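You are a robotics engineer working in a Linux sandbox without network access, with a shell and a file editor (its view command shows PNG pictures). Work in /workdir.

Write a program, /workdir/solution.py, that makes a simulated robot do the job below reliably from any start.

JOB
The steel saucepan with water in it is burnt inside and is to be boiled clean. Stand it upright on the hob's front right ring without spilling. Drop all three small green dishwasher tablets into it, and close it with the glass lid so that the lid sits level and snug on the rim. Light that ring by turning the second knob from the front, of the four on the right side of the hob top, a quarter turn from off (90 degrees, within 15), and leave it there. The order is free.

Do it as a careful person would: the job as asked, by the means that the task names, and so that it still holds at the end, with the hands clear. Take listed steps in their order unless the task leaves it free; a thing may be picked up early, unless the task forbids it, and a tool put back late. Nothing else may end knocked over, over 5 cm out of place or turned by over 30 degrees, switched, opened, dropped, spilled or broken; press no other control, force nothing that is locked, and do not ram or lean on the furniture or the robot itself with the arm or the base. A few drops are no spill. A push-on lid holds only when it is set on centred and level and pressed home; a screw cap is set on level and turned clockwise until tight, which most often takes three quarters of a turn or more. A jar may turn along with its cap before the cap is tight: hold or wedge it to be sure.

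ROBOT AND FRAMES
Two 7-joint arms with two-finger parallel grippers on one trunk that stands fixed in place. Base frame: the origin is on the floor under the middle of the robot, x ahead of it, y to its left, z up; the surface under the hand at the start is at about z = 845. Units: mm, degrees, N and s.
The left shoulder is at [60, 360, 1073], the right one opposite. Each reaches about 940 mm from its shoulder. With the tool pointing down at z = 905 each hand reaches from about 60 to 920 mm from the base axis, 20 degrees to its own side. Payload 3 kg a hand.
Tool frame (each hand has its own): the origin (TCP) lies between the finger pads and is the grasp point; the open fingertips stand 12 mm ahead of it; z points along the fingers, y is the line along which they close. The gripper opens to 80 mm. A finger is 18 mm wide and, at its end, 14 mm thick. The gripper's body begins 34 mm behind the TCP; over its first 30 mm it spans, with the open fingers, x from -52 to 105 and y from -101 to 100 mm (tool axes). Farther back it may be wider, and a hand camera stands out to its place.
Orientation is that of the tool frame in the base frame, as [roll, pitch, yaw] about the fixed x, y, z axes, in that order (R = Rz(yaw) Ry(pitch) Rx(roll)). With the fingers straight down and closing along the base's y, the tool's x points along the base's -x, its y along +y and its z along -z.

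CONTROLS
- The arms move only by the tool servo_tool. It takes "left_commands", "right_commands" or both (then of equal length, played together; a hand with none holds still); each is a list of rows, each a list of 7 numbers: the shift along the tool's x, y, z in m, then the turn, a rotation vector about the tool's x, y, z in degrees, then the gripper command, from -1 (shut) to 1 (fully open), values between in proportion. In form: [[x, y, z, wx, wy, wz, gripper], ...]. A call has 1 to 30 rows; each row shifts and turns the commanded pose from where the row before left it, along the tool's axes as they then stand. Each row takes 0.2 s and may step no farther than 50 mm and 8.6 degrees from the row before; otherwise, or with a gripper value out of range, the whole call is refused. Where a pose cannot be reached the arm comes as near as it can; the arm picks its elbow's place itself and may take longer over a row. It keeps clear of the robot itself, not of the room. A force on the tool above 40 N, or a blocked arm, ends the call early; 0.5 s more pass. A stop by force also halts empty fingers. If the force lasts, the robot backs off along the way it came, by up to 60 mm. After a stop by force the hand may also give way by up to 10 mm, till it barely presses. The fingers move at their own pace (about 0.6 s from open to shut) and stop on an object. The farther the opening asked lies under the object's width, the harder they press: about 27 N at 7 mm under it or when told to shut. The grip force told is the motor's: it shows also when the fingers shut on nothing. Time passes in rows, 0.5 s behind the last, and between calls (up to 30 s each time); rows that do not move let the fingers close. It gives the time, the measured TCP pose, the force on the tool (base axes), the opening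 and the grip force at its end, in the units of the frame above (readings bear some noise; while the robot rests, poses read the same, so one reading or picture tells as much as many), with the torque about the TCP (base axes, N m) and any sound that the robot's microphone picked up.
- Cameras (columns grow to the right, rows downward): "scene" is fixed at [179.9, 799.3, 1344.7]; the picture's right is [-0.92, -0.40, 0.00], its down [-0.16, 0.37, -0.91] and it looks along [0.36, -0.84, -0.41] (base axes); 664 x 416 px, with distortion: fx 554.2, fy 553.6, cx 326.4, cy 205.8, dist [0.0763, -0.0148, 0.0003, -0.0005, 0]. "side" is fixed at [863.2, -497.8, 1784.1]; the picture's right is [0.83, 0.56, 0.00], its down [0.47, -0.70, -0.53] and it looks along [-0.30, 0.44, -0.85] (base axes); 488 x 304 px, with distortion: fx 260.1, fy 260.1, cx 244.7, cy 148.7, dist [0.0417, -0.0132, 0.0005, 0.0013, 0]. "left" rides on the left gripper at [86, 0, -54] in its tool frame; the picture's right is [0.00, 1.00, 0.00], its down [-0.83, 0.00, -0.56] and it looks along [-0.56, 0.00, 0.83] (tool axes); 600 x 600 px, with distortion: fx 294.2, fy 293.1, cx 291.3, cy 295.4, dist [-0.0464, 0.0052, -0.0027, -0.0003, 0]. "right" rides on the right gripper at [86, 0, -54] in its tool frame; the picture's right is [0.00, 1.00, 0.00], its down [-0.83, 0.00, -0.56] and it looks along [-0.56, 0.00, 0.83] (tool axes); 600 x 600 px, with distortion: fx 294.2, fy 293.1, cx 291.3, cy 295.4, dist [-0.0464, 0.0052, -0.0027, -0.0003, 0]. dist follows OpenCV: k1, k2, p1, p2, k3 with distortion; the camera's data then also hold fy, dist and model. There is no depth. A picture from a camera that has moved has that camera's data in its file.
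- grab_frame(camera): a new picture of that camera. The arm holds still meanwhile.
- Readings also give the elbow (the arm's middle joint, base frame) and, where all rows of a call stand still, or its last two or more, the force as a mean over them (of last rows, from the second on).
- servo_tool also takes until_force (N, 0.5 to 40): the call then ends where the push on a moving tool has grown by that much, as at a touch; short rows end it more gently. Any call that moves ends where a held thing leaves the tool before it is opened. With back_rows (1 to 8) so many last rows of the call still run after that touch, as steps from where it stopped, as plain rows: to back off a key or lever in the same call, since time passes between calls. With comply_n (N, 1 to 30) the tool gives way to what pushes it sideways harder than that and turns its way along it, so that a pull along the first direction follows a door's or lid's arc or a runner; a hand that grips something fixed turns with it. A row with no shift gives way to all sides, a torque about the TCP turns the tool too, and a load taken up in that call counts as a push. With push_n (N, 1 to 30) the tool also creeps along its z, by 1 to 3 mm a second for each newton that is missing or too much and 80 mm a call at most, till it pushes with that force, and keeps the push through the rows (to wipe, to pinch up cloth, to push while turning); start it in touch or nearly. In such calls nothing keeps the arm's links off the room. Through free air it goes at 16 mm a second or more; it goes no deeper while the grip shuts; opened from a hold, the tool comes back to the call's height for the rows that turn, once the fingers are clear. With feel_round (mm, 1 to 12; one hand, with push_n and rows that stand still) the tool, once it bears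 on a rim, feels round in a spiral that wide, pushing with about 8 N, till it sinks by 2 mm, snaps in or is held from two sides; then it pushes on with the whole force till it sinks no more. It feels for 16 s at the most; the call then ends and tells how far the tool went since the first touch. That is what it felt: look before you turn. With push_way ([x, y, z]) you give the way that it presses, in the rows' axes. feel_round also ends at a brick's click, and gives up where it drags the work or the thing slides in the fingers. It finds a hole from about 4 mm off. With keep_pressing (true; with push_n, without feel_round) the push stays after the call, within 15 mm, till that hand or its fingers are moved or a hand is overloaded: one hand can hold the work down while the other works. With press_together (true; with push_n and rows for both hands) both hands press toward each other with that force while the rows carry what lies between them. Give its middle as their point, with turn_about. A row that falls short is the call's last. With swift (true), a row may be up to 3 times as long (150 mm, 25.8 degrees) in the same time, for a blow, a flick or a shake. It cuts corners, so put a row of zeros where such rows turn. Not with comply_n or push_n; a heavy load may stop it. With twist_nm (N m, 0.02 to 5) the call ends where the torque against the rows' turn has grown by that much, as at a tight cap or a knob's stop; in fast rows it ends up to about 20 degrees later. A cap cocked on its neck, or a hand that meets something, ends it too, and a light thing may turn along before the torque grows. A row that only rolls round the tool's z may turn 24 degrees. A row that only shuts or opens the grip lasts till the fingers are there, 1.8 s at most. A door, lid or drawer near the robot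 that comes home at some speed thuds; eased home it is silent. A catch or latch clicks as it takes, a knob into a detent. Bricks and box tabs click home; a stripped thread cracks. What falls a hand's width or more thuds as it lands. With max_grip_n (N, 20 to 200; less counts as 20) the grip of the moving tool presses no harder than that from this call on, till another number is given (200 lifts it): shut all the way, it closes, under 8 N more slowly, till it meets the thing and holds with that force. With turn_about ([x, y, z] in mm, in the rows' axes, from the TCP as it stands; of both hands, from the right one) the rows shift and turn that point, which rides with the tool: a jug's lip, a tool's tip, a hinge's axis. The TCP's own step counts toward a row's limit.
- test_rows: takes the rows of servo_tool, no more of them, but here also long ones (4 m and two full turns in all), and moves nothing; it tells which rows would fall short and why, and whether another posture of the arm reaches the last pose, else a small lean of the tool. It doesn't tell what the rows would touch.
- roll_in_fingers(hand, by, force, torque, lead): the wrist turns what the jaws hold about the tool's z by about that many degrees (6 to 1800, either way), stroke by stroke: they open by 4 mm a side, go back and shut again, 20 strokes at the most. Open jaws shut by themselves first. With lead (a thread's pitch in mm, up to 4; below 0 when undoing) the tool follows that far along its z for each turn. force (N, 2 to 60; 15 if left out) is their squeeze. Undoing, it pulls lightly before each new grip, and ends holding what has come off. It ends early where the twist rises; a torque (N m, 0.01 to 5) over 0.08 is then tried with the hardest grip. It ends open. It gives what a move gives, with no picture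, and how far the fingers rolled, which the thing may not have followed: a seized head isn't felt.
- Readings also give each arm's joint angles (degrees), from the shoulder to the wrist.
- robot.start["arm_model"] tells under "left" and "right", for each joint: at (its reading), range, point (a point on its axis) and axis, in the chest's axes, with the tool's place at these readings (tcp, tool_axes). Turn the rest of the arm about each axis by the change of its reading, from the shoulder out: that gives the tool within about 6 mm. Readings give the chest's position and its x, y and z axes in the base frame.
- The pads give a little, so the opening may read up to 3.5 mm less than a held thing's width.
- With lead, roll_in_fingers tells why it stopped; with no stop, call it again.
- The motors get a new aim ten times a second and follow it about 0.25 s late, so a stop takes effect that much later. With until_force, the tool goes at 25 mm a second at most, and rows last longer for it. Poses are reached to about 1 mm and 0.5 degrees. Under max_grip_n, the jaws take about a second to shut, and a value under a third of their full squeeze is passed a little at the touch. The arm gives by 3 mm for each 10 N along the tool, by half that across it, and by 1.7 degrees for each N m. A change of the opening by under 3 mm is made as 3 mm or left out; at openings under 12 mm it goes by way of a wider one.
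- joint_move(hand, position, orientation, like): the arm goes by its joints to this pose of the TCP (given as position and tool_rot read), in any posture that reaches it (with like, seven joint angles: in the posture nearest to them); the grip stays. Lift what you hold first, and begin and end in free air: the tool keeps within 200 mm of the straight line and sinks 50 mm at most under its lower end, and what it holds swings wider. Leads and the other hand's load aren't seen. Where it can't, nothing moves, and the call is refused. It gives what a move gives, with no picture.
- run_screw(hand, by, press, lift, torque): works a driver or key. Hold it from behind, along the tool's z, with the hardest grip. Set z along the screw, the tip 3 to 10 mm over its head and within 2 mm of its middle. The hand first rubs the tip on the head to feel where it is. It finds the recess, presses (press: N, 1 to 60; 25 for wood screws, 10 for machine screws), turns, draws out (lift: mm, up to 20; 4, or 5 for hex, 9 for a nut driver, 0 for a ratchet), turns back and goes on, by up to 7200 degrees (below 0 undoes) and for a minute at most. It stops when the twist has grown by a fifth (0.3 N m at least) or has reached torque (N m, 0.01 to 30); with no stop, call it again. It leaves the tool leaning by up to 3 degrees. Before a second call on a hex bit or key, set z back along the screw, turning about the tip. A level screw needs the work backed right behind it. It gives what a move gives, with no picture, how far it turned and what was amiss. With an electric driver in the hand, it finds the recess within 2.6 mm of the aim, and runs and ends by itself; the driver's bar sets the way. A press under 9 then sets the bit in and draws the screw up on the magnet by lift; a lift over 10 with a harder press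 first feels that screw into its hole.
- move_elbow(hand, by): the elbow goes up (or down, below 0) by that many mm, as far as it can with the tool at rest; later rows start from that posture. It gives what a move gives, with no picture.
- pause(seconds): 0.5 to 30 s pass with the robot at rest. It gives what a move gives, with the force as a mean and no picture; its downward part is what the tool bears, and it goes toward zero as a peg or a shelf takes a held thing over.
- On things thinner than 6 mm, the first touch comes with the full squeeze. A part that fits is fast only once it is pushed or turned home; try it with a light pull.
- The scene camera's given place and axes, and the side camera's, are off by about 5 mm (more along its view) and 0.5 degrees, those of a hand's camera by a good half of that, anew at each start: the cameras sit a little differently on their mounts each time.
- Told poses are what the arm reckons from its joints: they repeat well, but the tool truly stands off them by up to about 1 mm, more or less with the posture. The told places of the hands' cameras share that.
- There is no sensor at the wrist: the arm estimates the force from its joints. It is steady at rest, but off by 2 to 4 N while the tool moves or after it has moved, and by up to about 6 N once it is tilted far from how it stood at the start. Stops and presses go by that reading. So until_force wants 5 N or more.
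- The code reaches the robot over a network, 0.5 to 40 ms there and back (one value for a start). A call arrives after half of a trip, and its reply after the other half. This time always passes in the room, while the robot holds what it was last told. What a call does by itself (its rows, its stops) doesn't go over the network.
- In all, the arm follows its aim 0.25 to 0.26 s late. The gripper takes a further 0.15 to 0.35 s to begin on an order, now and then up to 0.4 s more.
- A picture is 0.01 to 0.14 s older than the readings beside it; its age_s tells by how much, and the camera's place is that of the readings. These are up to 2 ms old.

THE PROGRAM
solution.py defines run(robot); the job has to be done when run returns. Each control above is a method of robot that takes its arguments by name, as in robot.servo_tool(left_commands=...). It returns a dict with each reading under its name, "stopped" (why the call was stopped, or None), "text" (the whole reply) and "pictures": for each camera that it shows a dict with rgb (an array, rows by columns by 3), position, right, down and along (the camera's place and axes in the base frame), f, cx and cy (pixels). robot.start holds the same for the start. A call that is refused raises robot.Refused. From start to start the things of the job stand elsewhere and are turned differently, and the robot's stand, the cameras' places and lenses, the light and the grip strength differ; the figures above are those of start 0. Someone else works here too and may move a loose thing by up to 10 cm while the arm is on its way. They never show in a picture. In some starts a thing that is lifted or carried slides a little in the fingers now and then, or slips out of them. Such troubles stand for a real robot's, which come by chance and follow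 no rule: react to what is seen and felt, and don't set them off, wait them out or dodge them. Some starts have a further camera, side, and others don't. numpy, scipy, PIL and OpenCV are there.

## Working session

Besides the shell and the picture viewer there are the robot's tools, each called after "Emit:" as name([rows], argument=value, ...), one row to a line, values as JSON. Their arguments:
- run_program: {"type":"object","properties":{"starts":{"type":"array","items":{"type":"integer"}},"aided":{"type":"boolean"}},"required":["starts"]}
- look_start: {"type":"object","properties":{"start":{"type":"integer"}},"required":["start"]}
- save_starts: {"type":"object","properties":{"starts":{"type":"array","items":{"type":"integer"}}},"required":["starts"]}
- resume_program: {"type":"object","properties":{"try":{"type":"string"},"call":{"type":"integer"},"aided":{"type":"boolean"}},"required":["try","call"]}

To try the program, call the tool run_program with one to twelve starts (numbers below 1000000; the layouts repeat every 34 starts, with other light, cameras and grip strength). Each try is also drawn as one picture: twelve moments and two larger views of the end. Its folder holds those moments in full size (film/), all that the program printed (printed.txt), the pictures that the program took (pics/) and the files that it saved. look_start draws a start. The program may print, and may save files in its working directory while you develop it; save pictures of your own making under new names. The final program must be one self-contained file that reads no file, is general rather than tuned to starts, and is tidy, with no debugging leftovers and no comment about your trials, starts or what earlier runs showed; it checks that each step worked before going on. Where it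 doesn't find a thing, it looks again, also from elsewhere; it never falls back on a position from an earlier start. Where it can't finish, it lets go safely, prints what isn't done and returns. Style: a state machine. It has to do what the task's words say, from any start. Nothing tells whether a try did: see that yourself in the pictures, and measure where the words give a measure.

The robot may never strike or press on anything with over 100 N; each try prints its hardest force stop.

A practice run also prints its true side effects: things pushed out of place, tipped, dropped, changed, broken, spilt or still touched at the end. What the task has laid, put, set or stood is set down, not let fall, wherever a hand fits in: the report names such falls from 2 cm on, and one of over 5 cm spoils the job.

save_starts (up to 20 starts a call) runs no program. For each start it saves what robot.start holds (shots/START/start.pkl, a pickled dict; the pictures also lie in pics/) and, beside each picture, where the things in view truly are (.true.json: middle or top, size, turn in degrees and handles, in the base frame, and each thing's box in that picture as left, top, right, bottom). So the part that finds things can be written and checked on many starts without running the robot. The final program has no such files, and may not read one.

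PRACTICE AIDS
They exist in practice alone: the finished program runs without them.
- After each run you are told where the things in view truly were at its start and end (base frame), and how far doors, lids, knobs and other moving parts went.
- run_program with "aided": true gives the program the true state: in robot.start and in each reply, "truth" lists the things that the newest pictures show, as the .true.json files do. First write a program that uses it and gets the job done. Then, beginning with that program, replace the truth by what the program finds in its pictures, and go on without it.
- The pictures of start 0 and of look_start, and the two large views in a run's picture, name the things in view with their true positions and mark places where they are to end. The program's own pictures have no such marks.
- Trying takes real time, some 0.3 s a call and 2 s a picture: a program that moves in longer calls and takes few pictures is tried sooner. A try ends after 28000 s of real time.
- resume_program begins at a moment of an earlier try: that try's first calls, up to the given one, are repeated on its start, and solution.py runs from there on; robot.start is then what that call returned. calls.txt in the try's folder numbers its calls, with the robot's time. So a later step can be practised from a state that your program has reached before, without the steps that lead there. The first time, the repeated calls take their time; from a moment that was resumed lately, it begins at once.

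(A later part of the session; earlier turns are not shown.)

View /workdir/runs/033_start355639/film.png

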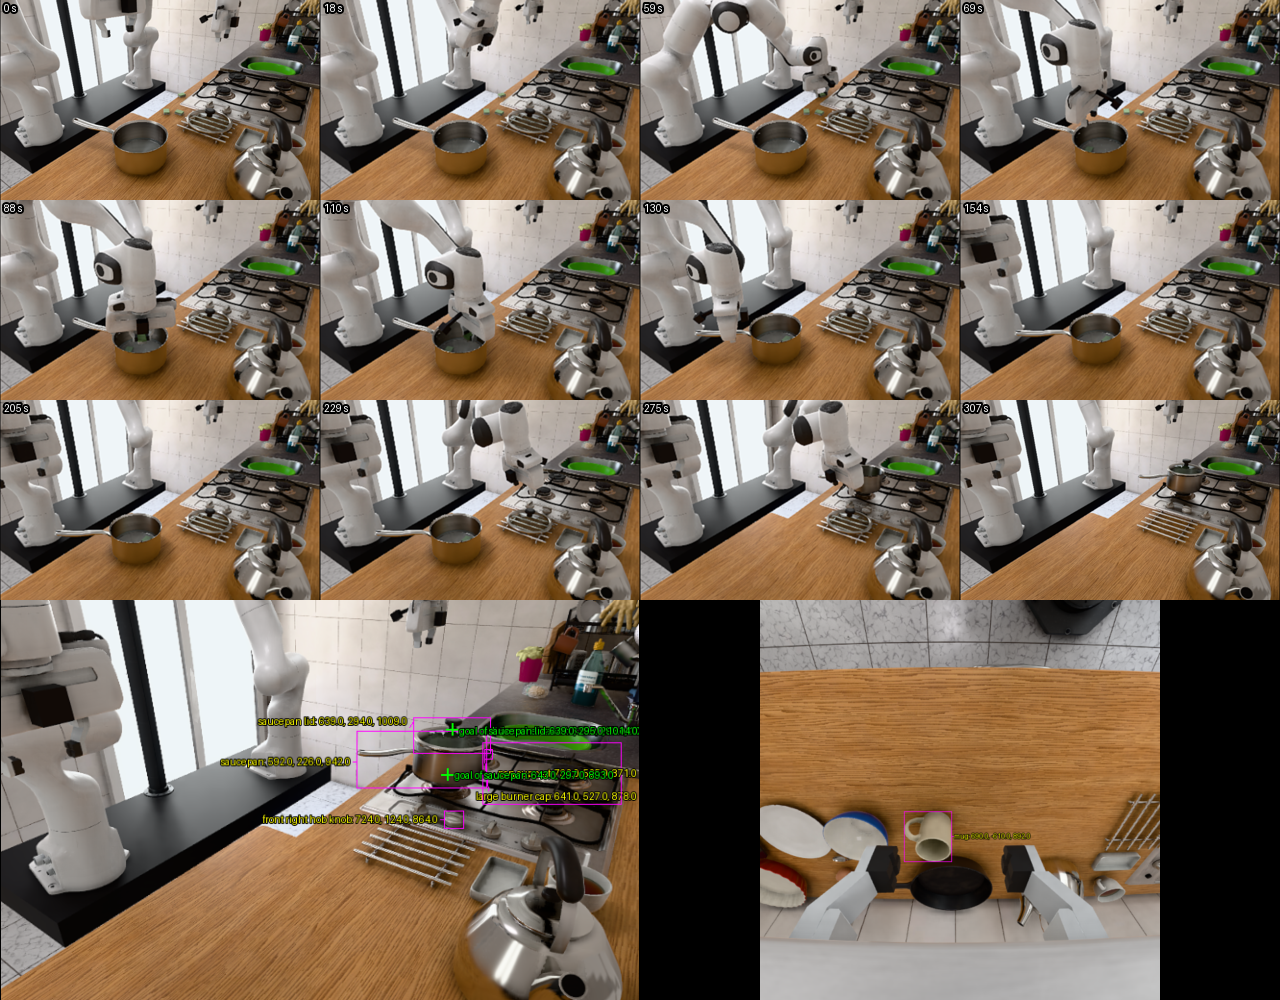

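```bash
cd /workdir; cp solution.py dev/final_v2.py; cat dev/build.sh; cat dev/dbg.py; sed -n 60,76p runs/033_start355639/calls.txt; ls runs/033_start355639/pics | grep png | tr '\n' ' '; dev/build.sh dbg; md5sum solution.py
```

```text
#!/bin/bash
cd /workdir/dev
cat p[1-9]_*.py > /workdir/solution.py
[ "$1" = dbg ] && cat dbg.py >> /workdir/solution.py
python3 -m py_compile /workdir/solution.py && wc -l /workdir/solution.py


# ===== development shim
np.set_printoptions(precision=1, suppress=True, linewidth=200)
def _log(*a):
    with open('log.txt','a') as f: print(*a,file=f)
def _wrap_fn(name):
    f=globals()[name]
    def g(*a,**k):
        r=f(*a,**k); 
        if name=='plan_tablet_grasp' and r: _log('    ',name,r.hand.side,r.pose,r.opening)
        elif name=='find_band' and r: _log('    ',name,r[0],'rel',r[0]-a[1],np.degrees(r[1][:2]),round(fit_band(a[0],*r,(GLASS_R,LID_R))[2],2))
        elif name=='find_rim' and r is not None: _log('    ',name,r,np.round(fit_circle(a[0],r,PAN_R)[1:],2).tolist())
        elif name=='plan_slide': _log('    ',name,len(r),r[-1])
        else: _log('    ',name,r)
        return r
    globals()[name]=g
for _n in 'calibrate find_hob find_pan find_lid find_rim read_knob count_in_pan plan_tablet_grasp plan_slide find_band'.split(): _wrap_fn(_n)
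def _wrap_state(name):
    f=getattr(Job,name)
    def g(self,*a):
        _log('==',name,self.arms.reading['time'])
        try: r=f(self,*a)
        except Trouble as t: _log('   TROUBLE',t); raise
        if name=='survey' and self.scene: _log('    ',self.scene.tablets,[h.camera.error for h in self.arms.hands])
        if name=='look_at_pan': _log('    ',self.scene.pan)
        return r
    g.__name__=name; setattr(Job,name,g)
for _n in [n for n in vars(Job) if callable(getattr(Job,n)) and n not in ('__init__','run','choose')]: _wrap_state(_n)
class _R:
    def __init__(s,r): s.r=r; s.start=r.start; s.Refused=r.Refused; s.n=0
    def __getattr__(s,name):
        def call(**k):
            o=getattr(s.r,name)(**k); s.n+=1
            hs=[h for h in ('left','right') if h+'_commands' in k or k.get('hand')==h]
            if name=='grab_frame': _log(f'  {s.n} pic',k['camera'])
            for h in hs:
                if h+'_position' in o: _log(f'  {s.n} {h[0]} n{len(k.get(h+"_commands",[]))} t{o["time"]}',o[h+'_position'],o[h+'_tool_rot'],'F',o[h+'_contact_force'],'gap',o[h+'_finger_gap'],'q',[round(x) for x in o[h+'_joint angles']],o['stopped'] or '',*[l for l in o['text'].split('\n') if 'sound' in l or 'hear' in l or 'feel' in l])
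            return o
        return call
def run(robot):
    Job(_R(robot)).run()
60 128.6 s servo_tool
61 129.9 s servo_tool
62 130.8 s servo_tool
63 132.6 s servo_tool
64 132.6 s grab_frame
65 134.9 s servo_tool
66 138.2 s servo_tool
67 138.3 s grab_frame
68 140.1 s servo_tool
69 142.5 s servo_tool
70 143.4 s servo_tool
71 144.5 s servo_tool
72 145.9 s servo_tool
73 147.1 s servo_tool
74 148.2 s servo_tool
75 151.9 s servo_tool
76 153.9 s joint_move
000_left.png 000_right.png 000_scene.png 000_side.png 003_left.png 006_left.png 009_left.png 013_right.png 015_right.png 018_right.png 020_right.png 023_right.png 031_right.png 039_right.png 046_right.png 054_right.png 061_right.png 068_right.png 071_right.png 081_right.png 085_left.png 098_left.png 100_left.png 102_left.png 105_left.png 108_right.png 111_right.png 113_right.png 115_right.png 120_left.png 130_left.png 133_left.png 136_right.png 154_left.png 157_left.png 159_left.png 166_left.png 170_left.png 1424 /workdir/solution.py
108f4c117349d3e00d04c9d3942752e3  solution.py
```

Emit:
run_program(starts=[355639], aided=true)

```text
start 355639: the program ran to its end; ended at 237 s after 114 calls; force stops 0; side effects: none; picture: runs/034_start355639/film.png
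truly, at the start (base frame, mm): saucepan middle [508.0, -343.0, 894.0], turned -166.0 degrees; front right ring top [643.0, 297.0, 893.0], turned -90.0 degrees; dishwasher tablet middle [552.0, 0.0, 852.0], turned 92.0 degrees; dishwasher tablet middle [472.0, 165.0, 852.0], turned -25.0 degrees; dishwasher tablet middle [500.0, -26.0, 852.0], turned 37.0 degrees; saucepan lid middle [700.0, -21.0, 894.0], turned -90.0 degrees; front right hob knob middle [724.0, 124.0, 864.0], turned to 0.0 degrees (shut 0.0, open 160.0); medium burner cap middle [643.0, 297.0, 878.0], turned -90.0 degrees; front left hob knob middle [643.0, 124.0, 864.0], turned to 0.0 degrees (shut 0.0, open 160.0); pan support middle [762.0, 298.0, 871.0], turned -90.0 degrees; back left hob knob middle [804.0, 124.0, 864.0], turned to 0.0 degrees (shut 0.0, open 160.0); steel trivet middle [701.0, -21.0, 855.0], turned -90.0 degrees; back right hob knob middle [884.0, 124.0, 864.0], turned to 0.0 degrees (shut 0.0, open 160.0); small burner cap middle [884.0, 301.0, 878.0], turned -90.0 degrees; ignition button middle [950.0, 124.0, 859.0], slid to -0.0 (shut 0.0, open 3.0); hood visor middle [823.0, 369.0, 1523.0], slid to 0.0 (shut 0.0, open 140.0)
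truly, at the end (base frame, mm): saucepan middle [591.0, 226.0, 942.0], turned -124.0 degrees; front right ring top [643.0, 297.0, 893.0], turned -90.0 degrees; dishwasher tablet middle [677.0, 256.0, 911.0], turned 90.0 degrees; dishwasher tablet middle [628.0, 271.0, 911.0], turned -87.0 degrees; dishwasher tablet middle [623.0, 345.0, 905.0], turned 37.0 degrees; saucepan lid middle [638.0, 296.0, 1009.0], turned -90.0 degrees; front right hob knob middle [724.0, 124.0, 864.0], turned to 89.1 degrees (shut 0.0, open 160.0); large burner cap middle [641.0, 527.0, 878.0], turned -90.0 degrees; mug middle [690.0, -610.0, 892.0], turned -120.0 degrees; medium burner cap middle [643.0, 297.0, 878.0], turned -90.0 degrees; pan support middle [762.0, 525.0, 871.0], turned -90.0 degrees
truly, parts that move: front right hob knob turns from 0 (shut) to 160 (open) degrees: 0 at the start, 0 to 89.1 on the way, 89.1 at the end; front left hob knob turns from 0 (shut) to 160 (open) degrees: 0 at the start, 0 to 0 on the way, 0 at the end; back left hob knob turns from 0 (shut) to 160 (open) degrees: 0 at the start, 0 to 0 on the way, 0 at the end; back right hob knob turns from 0 (shut) to 160 (open) degrees: 0 at the start, 0 to 0 on the way, 0 at the end; ignition button slides from 0 (shut) to 3 (open) mm: -0 at the start, -0 to -0 on the way, -0 at the end; hood visor slides from 0 (shut) to 140 (open) mm: 0 at the start, 0 to 0 on the way, 0 at the end; oven mode dial turns from 0 (shut) to 200 (open) degrees: 0 at the start, 0 to 0 on the way, 0 at the end; oven door turns from 0 (shut) to 88 (open) degrees: -0 at the start, -0 to -0 on the way, -0 at the end
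The job is done.
```

```bash
cd /workdir; grep -n -A16 '== light_ring' runs/034_start355639/log.txt | cut -c1-230; cat > solution.py <<'E'
def run(robot):
    print(robot.start["text"][:1500])
E
python3 - <<'E'
from PIL import Image
fs=['085_left','120_left','130_left']
W=Image.new('RGB',(1800,600))
for i,f in enumerate(fs): W.paste(Image.open(f'/workdir/runs/033_start355639/pics/{f}.png').convert('RGB').crop((150,50,450,350)).resize((600,600),Image.LANCZOS),(i*600,0))
W.save('/tmp/k.png')
E
```

```text
104:== light_ring 134.7
105-== turn_knob 134.7
106-  65 r n6 t137.0 [440.9, -549.7, 1173.5] [179.5, 0.0, 179.9] F [1.1, 0.3, 0.4] gap 80.0 q [-17, -24, -8, 128, -3, 76, -23] 
107-  66 l n14 t140.3 [723.3, 59.9, 987.9] [-179.8, -20.0, 90.9] F [-0.1, -0.6, 1.0] gap 80.0 q [19, 47, 17, 61, -29, 86, -52] 
108-  67 pic left
109-     read_knob (array([726.7, 124.8, 878. ]), np.float32(86.33565))
110-  68 l n6 t142.4 [726.5, 125.4, 925.2] [-179.9, 0.0, 86.5] F [-1.6, -2.6, -0.6] gap 31.7 q [0, 39, 25, 87, -18, 58, -64] 
111-  69 l n5 t144.8 [726.1, 125.1, 879.9] [-179.8, 0.0, 86.5] F [-1.5, -1.8, 1.9] gap 31.7 q [0, 43, 24, 88, -20, 54, -63] 
112-  70 l n1 t145.7 [726.0, 125.1, 880.0] [-179.8, 0.0, 86.5] F [-1.3, -1.8, 1.9] gap 14.6 q [0, 43, 24, 88, -20, 54, -63] 
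113-  71 l n1 t146.8 [724.2, 125.0, 879.7] [-179.9, -0.1, 86.9] F [-6.6, -0.3, 1.4] gap 11.0 q [1, 43, 24, 88, -20, 53, -63] 
114-  72 l n18 t150.9 [723.6, 124.6, 879.7] [180.0, -0.2, 176.1] F [-9.0, -1.8, -0.9] gap 11.0 q [14, 40, 7, 89, -6, 52, 19] 
115-  73 l n1 t152.5 [723.6, 124.6, 879.8] [180.0, -0.2, 176.1] F [0.5, -1.6, -1.0] gap 31.0 q [14, 40, 7, 89, -6, 52, 19] 
116-  74 l n2 t153.4 [726.3, 125.3, 939.8] [180.0, -0.1, 176.1] F [-2.0, -2.6, -2.8] gap 31.0 q [13, 36, 8, 87, -5, 58, 18] 
117-  75 l n15 t157.0 [722.6, 60.2, 988.2] [-179.7, -20.1, 90.9] F [0.6, -1.6, 2.2] gap 80.0 q [20, 47, 15, 61, -27, 86, -52] 
118-  76 pic left
119-     read_knob (array([726.4, 125.1, 878. ]), np.float32(176.24745))
120-== carry_pan 157.0
```

Emit:
resume_program(try="033_start355639", call=72)

```text
start 355639: the program ran to its end; ended at 146 s after 0 calls; force stops 1, the hardest at 40 N; side effects: hob knob3 is still touched; picture: runs/035_start355639/film.png
truly, at the start (base frame, mm): saucepan middle [508.0, -343.0, 894.0], turned -166.0 degrees; front right ring top [643.0, 297.0, 893.0], turned -90.0 degrees; dishwasher tablet middle [552.0, 0.0, 852.0], turned 92.0 degrees; dishwasher tablet middle [472.0, 165.0, 852.0], turned -25.0 degrees; dishwasher tablet middle [500.0, -26.0, 852.0], turned 37.0 degrees; saucepan lid middle [700.0, -21.0, 894.0], turned -90.0 degrees; front right hob knob middle [724.0, 124.0, 864.0], turned to 0.0 degrees (shut 0.0, open 160.0); medium burner cap middle [643.0, 297.0, 878.0], turned -90.0 degrees; front left hob knob middle [643.0, 124.0, 864.0], turned to 0.0 degrees (shut 0.0, open 160.0); pan support middle [762.0, 298.0, 871.0], turned -90.0 degrees; back left hob knob middle [804.0, 124.0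, 864.0], turned to 0.0 degrees (shut 0.0, open 160.0); steel trivet middle [701.0, -21.0, 855.0], turned -90.0 degrees; back right hob knob middle [884.0, 124.0, 864.0], turned to 0.0 degrees (shut 0.0, open 160.0); small burner cap middle [884.0, 301.0, 878.0], turned -90.0 degrees; ignition button middle [950.0, 124.0, 859.0], slid to -0.0 (shut 0.0, open 3.0); hood visor middle [823.0, 369.0, 1523.0], slid to 0.0 (shut 0.0, open 140.0)
truly, at the end (base frame, mm): saucepan middle [486.0, -351.0, 894.0], turned -138.0 degrees; front right ring top [643.0, 297.0, 893.0], turned -90.0 degrees; dishwasher tablet middle [583.0, -294.0, 857.0], turned 69.0 degrees; dishwasher tablet middle [516.0, -323.0, 857.0], turned 44.0 degrees; dishwasher tablet middle [559.0, -252.0, 857.0], turned 4.0 degrees; saucepan lid middle [700.0, -21.0, 894.0], turned -90.0 degrees; front right hob knob middle [724.0, 124.0, 864.0], turned to 9.6 degrees (shut 0.0, open 160.0); back left hob knob middle [804.0, 124.0, 864.0], turned to 0.0 degrees (shut 0.0, open 160.0); front left hob knob middle [643.0, 124.0, 864.0], turned to 0.0 degrees (shut 0.0, open 160.0); steel trivet middle [701.0, -21.0, 855.0], turned -90.0 degrees; back right hob knob middle [884.0, 124.0, 864.0], turned to 0.0 degrees (shut 0.0, open 160.0); pan support middle [762.0, 298.0, 871.0], turned -90.0 degrees; medium burner cap middle [643.0, 297.0, 878.0], turned -90.0 degrees; tablet tub middle [865.0, -40.0, 855.0], turned -90.0 degrees; ignition button middle [950.0, 124.0, 859.0], slid to -0.0 (shut 0.0, open 3.0); small burner cap middle [884.0, 301.0, 878.0], turned -90.0 degrees
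truly, parts that move: front right hob knob turns from 0 (shut) to 160 (open) degrees: 0 at the start, 0 to 9.6 on the way, 9.6 at the end; front left hob knob turns from 0 (shut) to 160 (open) degrees: 0 at the start, 0 to 0 on the way, 0 at the end; back left hob knob turns from 0 (shut) to 160 (open) degrees: 0 at the start, 0 to 0 on the way, 0 at the end; back right hob knob turns from 0 (shut) to 160 (open) degrees: 0 at the start, 0 to 0 on the way, 0 at the end; ignition button slides from 0 (shut) to 3 (open) mm: -0 at the start, -0 to -0 on the way, -0 at the end; hood visor slides from 0 (shut) to 140 (open) mm: 0 at the start, 0 to 0 on the way, 0 at the end; oven door turns from 0 (shut) to 88 (open) degrees: -0 at the start, -0 to -0 on the way, -0 at the end
time: 145.9
left_position: [724.2, 126.0, 879.3]
left_tool_rot: [180.0, 0.0, 96.6]
left_contact_force: [-0.5, -2.1, 0.4]
left_ft_torque: [0.31, -0.05, -0.01]
left_finger_gap: 11.0
left_finger_force: 44.0
left_joint angles: [2.0, 42.1, 21.5, 88.6, -18.0, 52.8, -53.9]
left_elbow: [327.2, 320.1, 1256.0]
right_position: [439.2, -550.3, 1172.6]
right_tool_rot: [179.9, -0.2, 179.9]
right_contact_force: [2.8, -0.4, 0.1]
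right_ft_torque: [0.18, 0.18, 0.19]
right_finger_gap: 80.0
right_finger_force: 0.0
right_joint angles: [-16.8, -24.7, -8.3, 128.7, -3.6, 76.0, -23.4]
right_elbow: [1.1, -355.0, 1393.9]
left joints allow a turn about the tool's z of: [170.0, -200.0]
chest position: [-0.0, -0.0, 1073.1]
chest axes: [[1.0, 0.0, 0.0], [0.0, 1.0, 0.0], [0.0, 0.0, 1.0]]
stops so far: 1, the hardest at 40 N
stopped in row 3 (left hand): the held thing left the tool; the commanded pose is now the measured one
```

View /tmp/k.png

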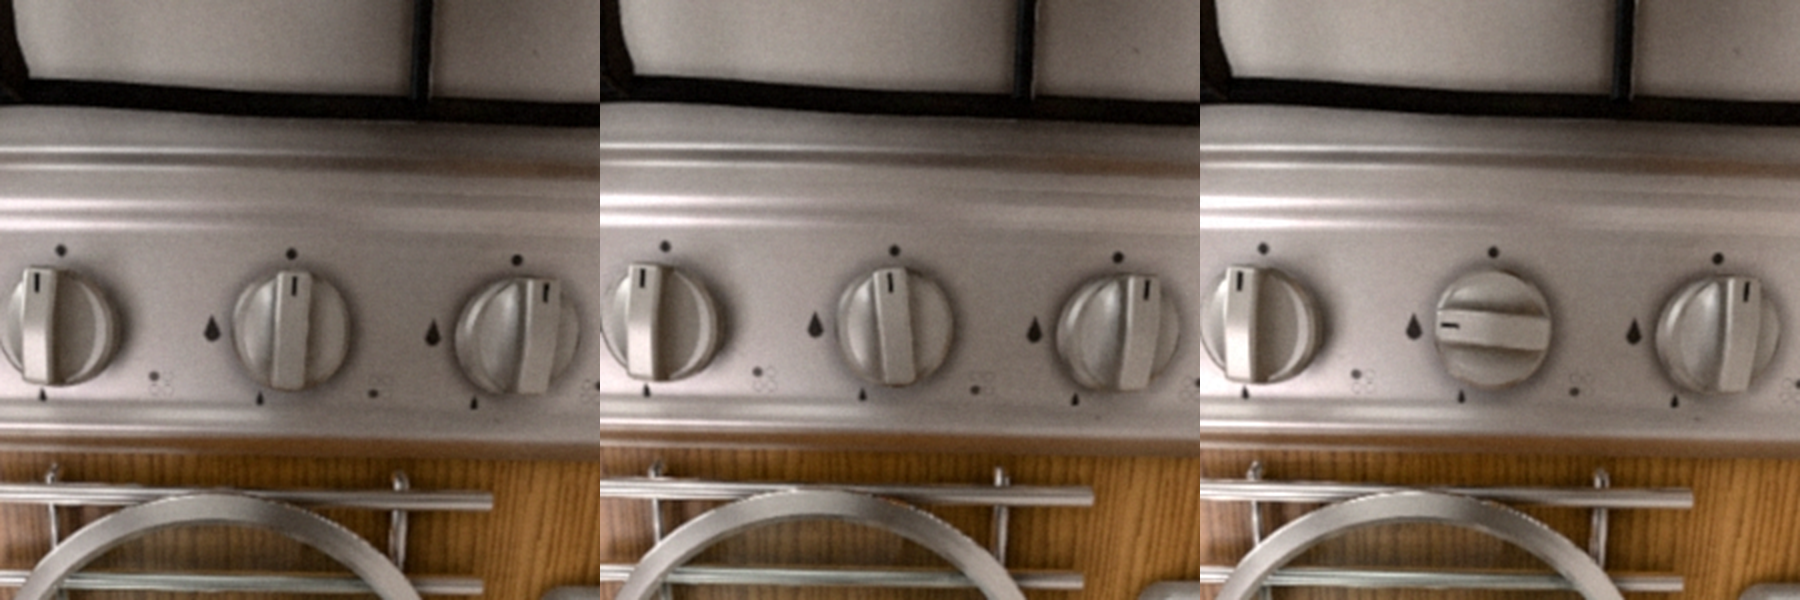

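Emit:
resume_program(try="033_start355639", call=71)

```text
start 355639: the program ran to its end; ended at 144 s after 0 calls; force stops 1, the hardest at 40 N; side effects: hob knob3 is still touched; picture: runs/036_start355639/film.png
truly, at the start (base frame, mm): saucepan middle [508.0, -343.0, 894.0], turned -166.0 degrees; front right ring top [643.0, 297.0, 893.0], turned -90.0 degrees; dishwasher tablet middle [552.0, 0.0, 852.0], turned 92.0 degrees; dishwasher tablet middle [472.0, 165.0, 852.0], turned -25.0 degrees; dishwasher tablet middle [500.0, -26.0, 852.0], turned 37.0 degrees; saucepan lid middle [700.0, -21.0, 894.0], turned -90.0 degrees; front right hob knob middle [724.0, 124.0, 864.0], turned to 0.0 degrees (shut 0.0, open 160.0); medium burner cap middle [643.0, 297.0, 878.0], turned -90.0 degrees; front left hob knob middle [643.0, 124.0, 864.0], turned to 0.0 degrees (shut 0.0, open 160.0); pan support middle [762.0, 298.0, 871.0], turned -90.0 degrees; back left hob knob middle [804.0, 124.0, 864.0], turned to 0.0 degrees (shut 0.0, open 160.0); steel trivet middle [701.0, -21.0, 855.0], turned -90.0 degrees; back right hob knob middle [884.0, 124.0, 864.0], turned to 0.0 degrees (shut 0.0, open 160.0); small burner cap middle [884.0, 301.0, 878.0], turned -90.0 degrees; ignition button middle [950.0, 124.0, 859.0], slid to -0.0 (shut 0.0, open 3.0); hood visor middle [823.0, 369.0, 1523.0], slid to 0.0 (shut 0.0, open 140.0)
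truly, at the end (base frame, mm): saucepan middle [486.0, -351.0, 894.0], turned -138.0 degrees; front right ring top [643.0, 297.0, 893.0], turned -90.0 degrees; dishwasher tablet middle [583.0, -294.0, 857.0], turned 69.0 degrees; dishwasher tablet middle [516.0, -323.0, 857.0], turned 44.0 degrees; dishwasher tablet middle [559.0, -252.0, 857.0], turned 4.0 degrees; saucepan lid middle [700.0, -21.0, 894.0], turned -90.0 degrees; front right hob knob middle [724.0, 124.0, 864.0], turned to -0.0 degrees (shut 0.0, open 160.0); back left hob knob middle [804.0, 124.0, 864.0], turned to 0.0 degrees (shut 0.0, open 160.0); front left hob knob middle [643.0, 124.0, 864.0], turned to 0.0 degrees (shut 0.0, open 160.0); steel trivet middle [701.0, -21.0, 855.0], turned -90.0 degrees; back right hob knob middle [884.0, 124.0, 864.0], turned to 0.0 degrees (shut 0.0, open 160.0); pan support middle [762.0, 298.0, 871.0], turned -90.0 degrees; medium burner cap middle [643.0, 297.0, 878.0], turned -90.0 degrees; tablet tub middle [865.0, -40.0, 855.0], turned -90.0 degrees; ignition button middle [950.0, 124.0, 859.0], slid to -0.0 (shut 0.0, open 3.0); small burner cap middle [884.0, 301.0, 878.0], turned -90.0 degrees
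truly, parts that move: front right hob knob turns from 0 (shut) to 160 (open) degrees: 0 at the start, 0 to 0 on the way, -0 at the end; front left hob knob turns from 0 (shut) to 160 (open) degrees: 0 at the start, 0 to 0 on the way, 0 at the end; back left hob knob turns from 0 (shut) to 160 (open) degrees: 0 at the start, 0 to 0 on the way, 0 at the end; back right hob knob turns from 0 (shut) to 160 (open) degrees: 0 at the start, 0 to 0 on the way, 0 at the end; ignition button slides from 0 (shut) to 3 (open) mm: -0 at the start, -0 to -0 on the way, -0 at the end; hood visor slides from 0 (shut) to 140 (open) mm: 0 at the start, 0 to 0 on the way, 0 at the end; oven door turns from 0 (shut) to 88 (open) degrees: -0 at the start, -0 to -0 on the way, -0 at the end
time: 144.5
left_position: [724.4, 125.5, 879.3]
left_tool_rot: [180.0, 0.0, 86.9]
left_contact_force: [0.2, -2.8, 0.1]
left_mean force: [-4.34, -2.21, 2.4]
left_ft_torque: [0.32, 0.24, 0.26]
left_finger_gap: 11.0
left_finger_force: 43.9
left_joint angles: [0.7, 42.5, 23.3, 88.4, -19.5, 53.1, -62.8]
left_elbow: [329.0, 324.1, 1255.0]
right_position: [439.1, -550.5, 1172.5]
right_tool_rot: [179.9, -0.2, 179.9]
right_contact_force: [2.5, 0.0, 0.0]
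right_mean force: [1.37, 0.84, 0.16]
right_ft_torque: [0.1, 0.18, 0.2]
right_finger_gap: 80.0
right_finger_force: 0.1
right_joint angles: [-16.8, -24.7, -8.3, 128.7, -3.6, 76.0, -23.4]
right_elbow: [1.1, -354.8, 1393.9]
left joints allow a turn about the tool's z of: [160.0, -210.0]
chest position: [-0.0, -0.0, 1073.1]
chest axes: [[1.0, 0.0, 0.0], [0.0, 1.0, 0.0], [0.0, 0.0, 1.0]]
stops so far: 1, the hardest at 40 N
stopped in row 1 (left hand): the force on the tool passed its limit at 40 N (the readings are from after the stop); the commanded pose is now the measured one
```

```bash
cd /workdir; dev/build.sh; md5sum solution.py dev/final_v2.py; python3 - <<'E'
import random,glob,re
used=set(int(re.search(r'start(\d+)$',p).group(1)) for p in glob.glob('/workdir/runs/*_start*'))
out=[]
while len(out)<10:
    s=random.randrange(1000,1000000)
    if s not in used: out.append(s)
print(out)
E
```

```text
1382 /workdir/solution.py
022863aac4c507ddc39d3f5528b760f8  solution.py
022863aac4c507ddc39d3f5528b760f8  dev/final_v2.py
[986023, 84562, 551099, 784569, 412959, 222702, 206348, 321953, 992235, 686109]
```

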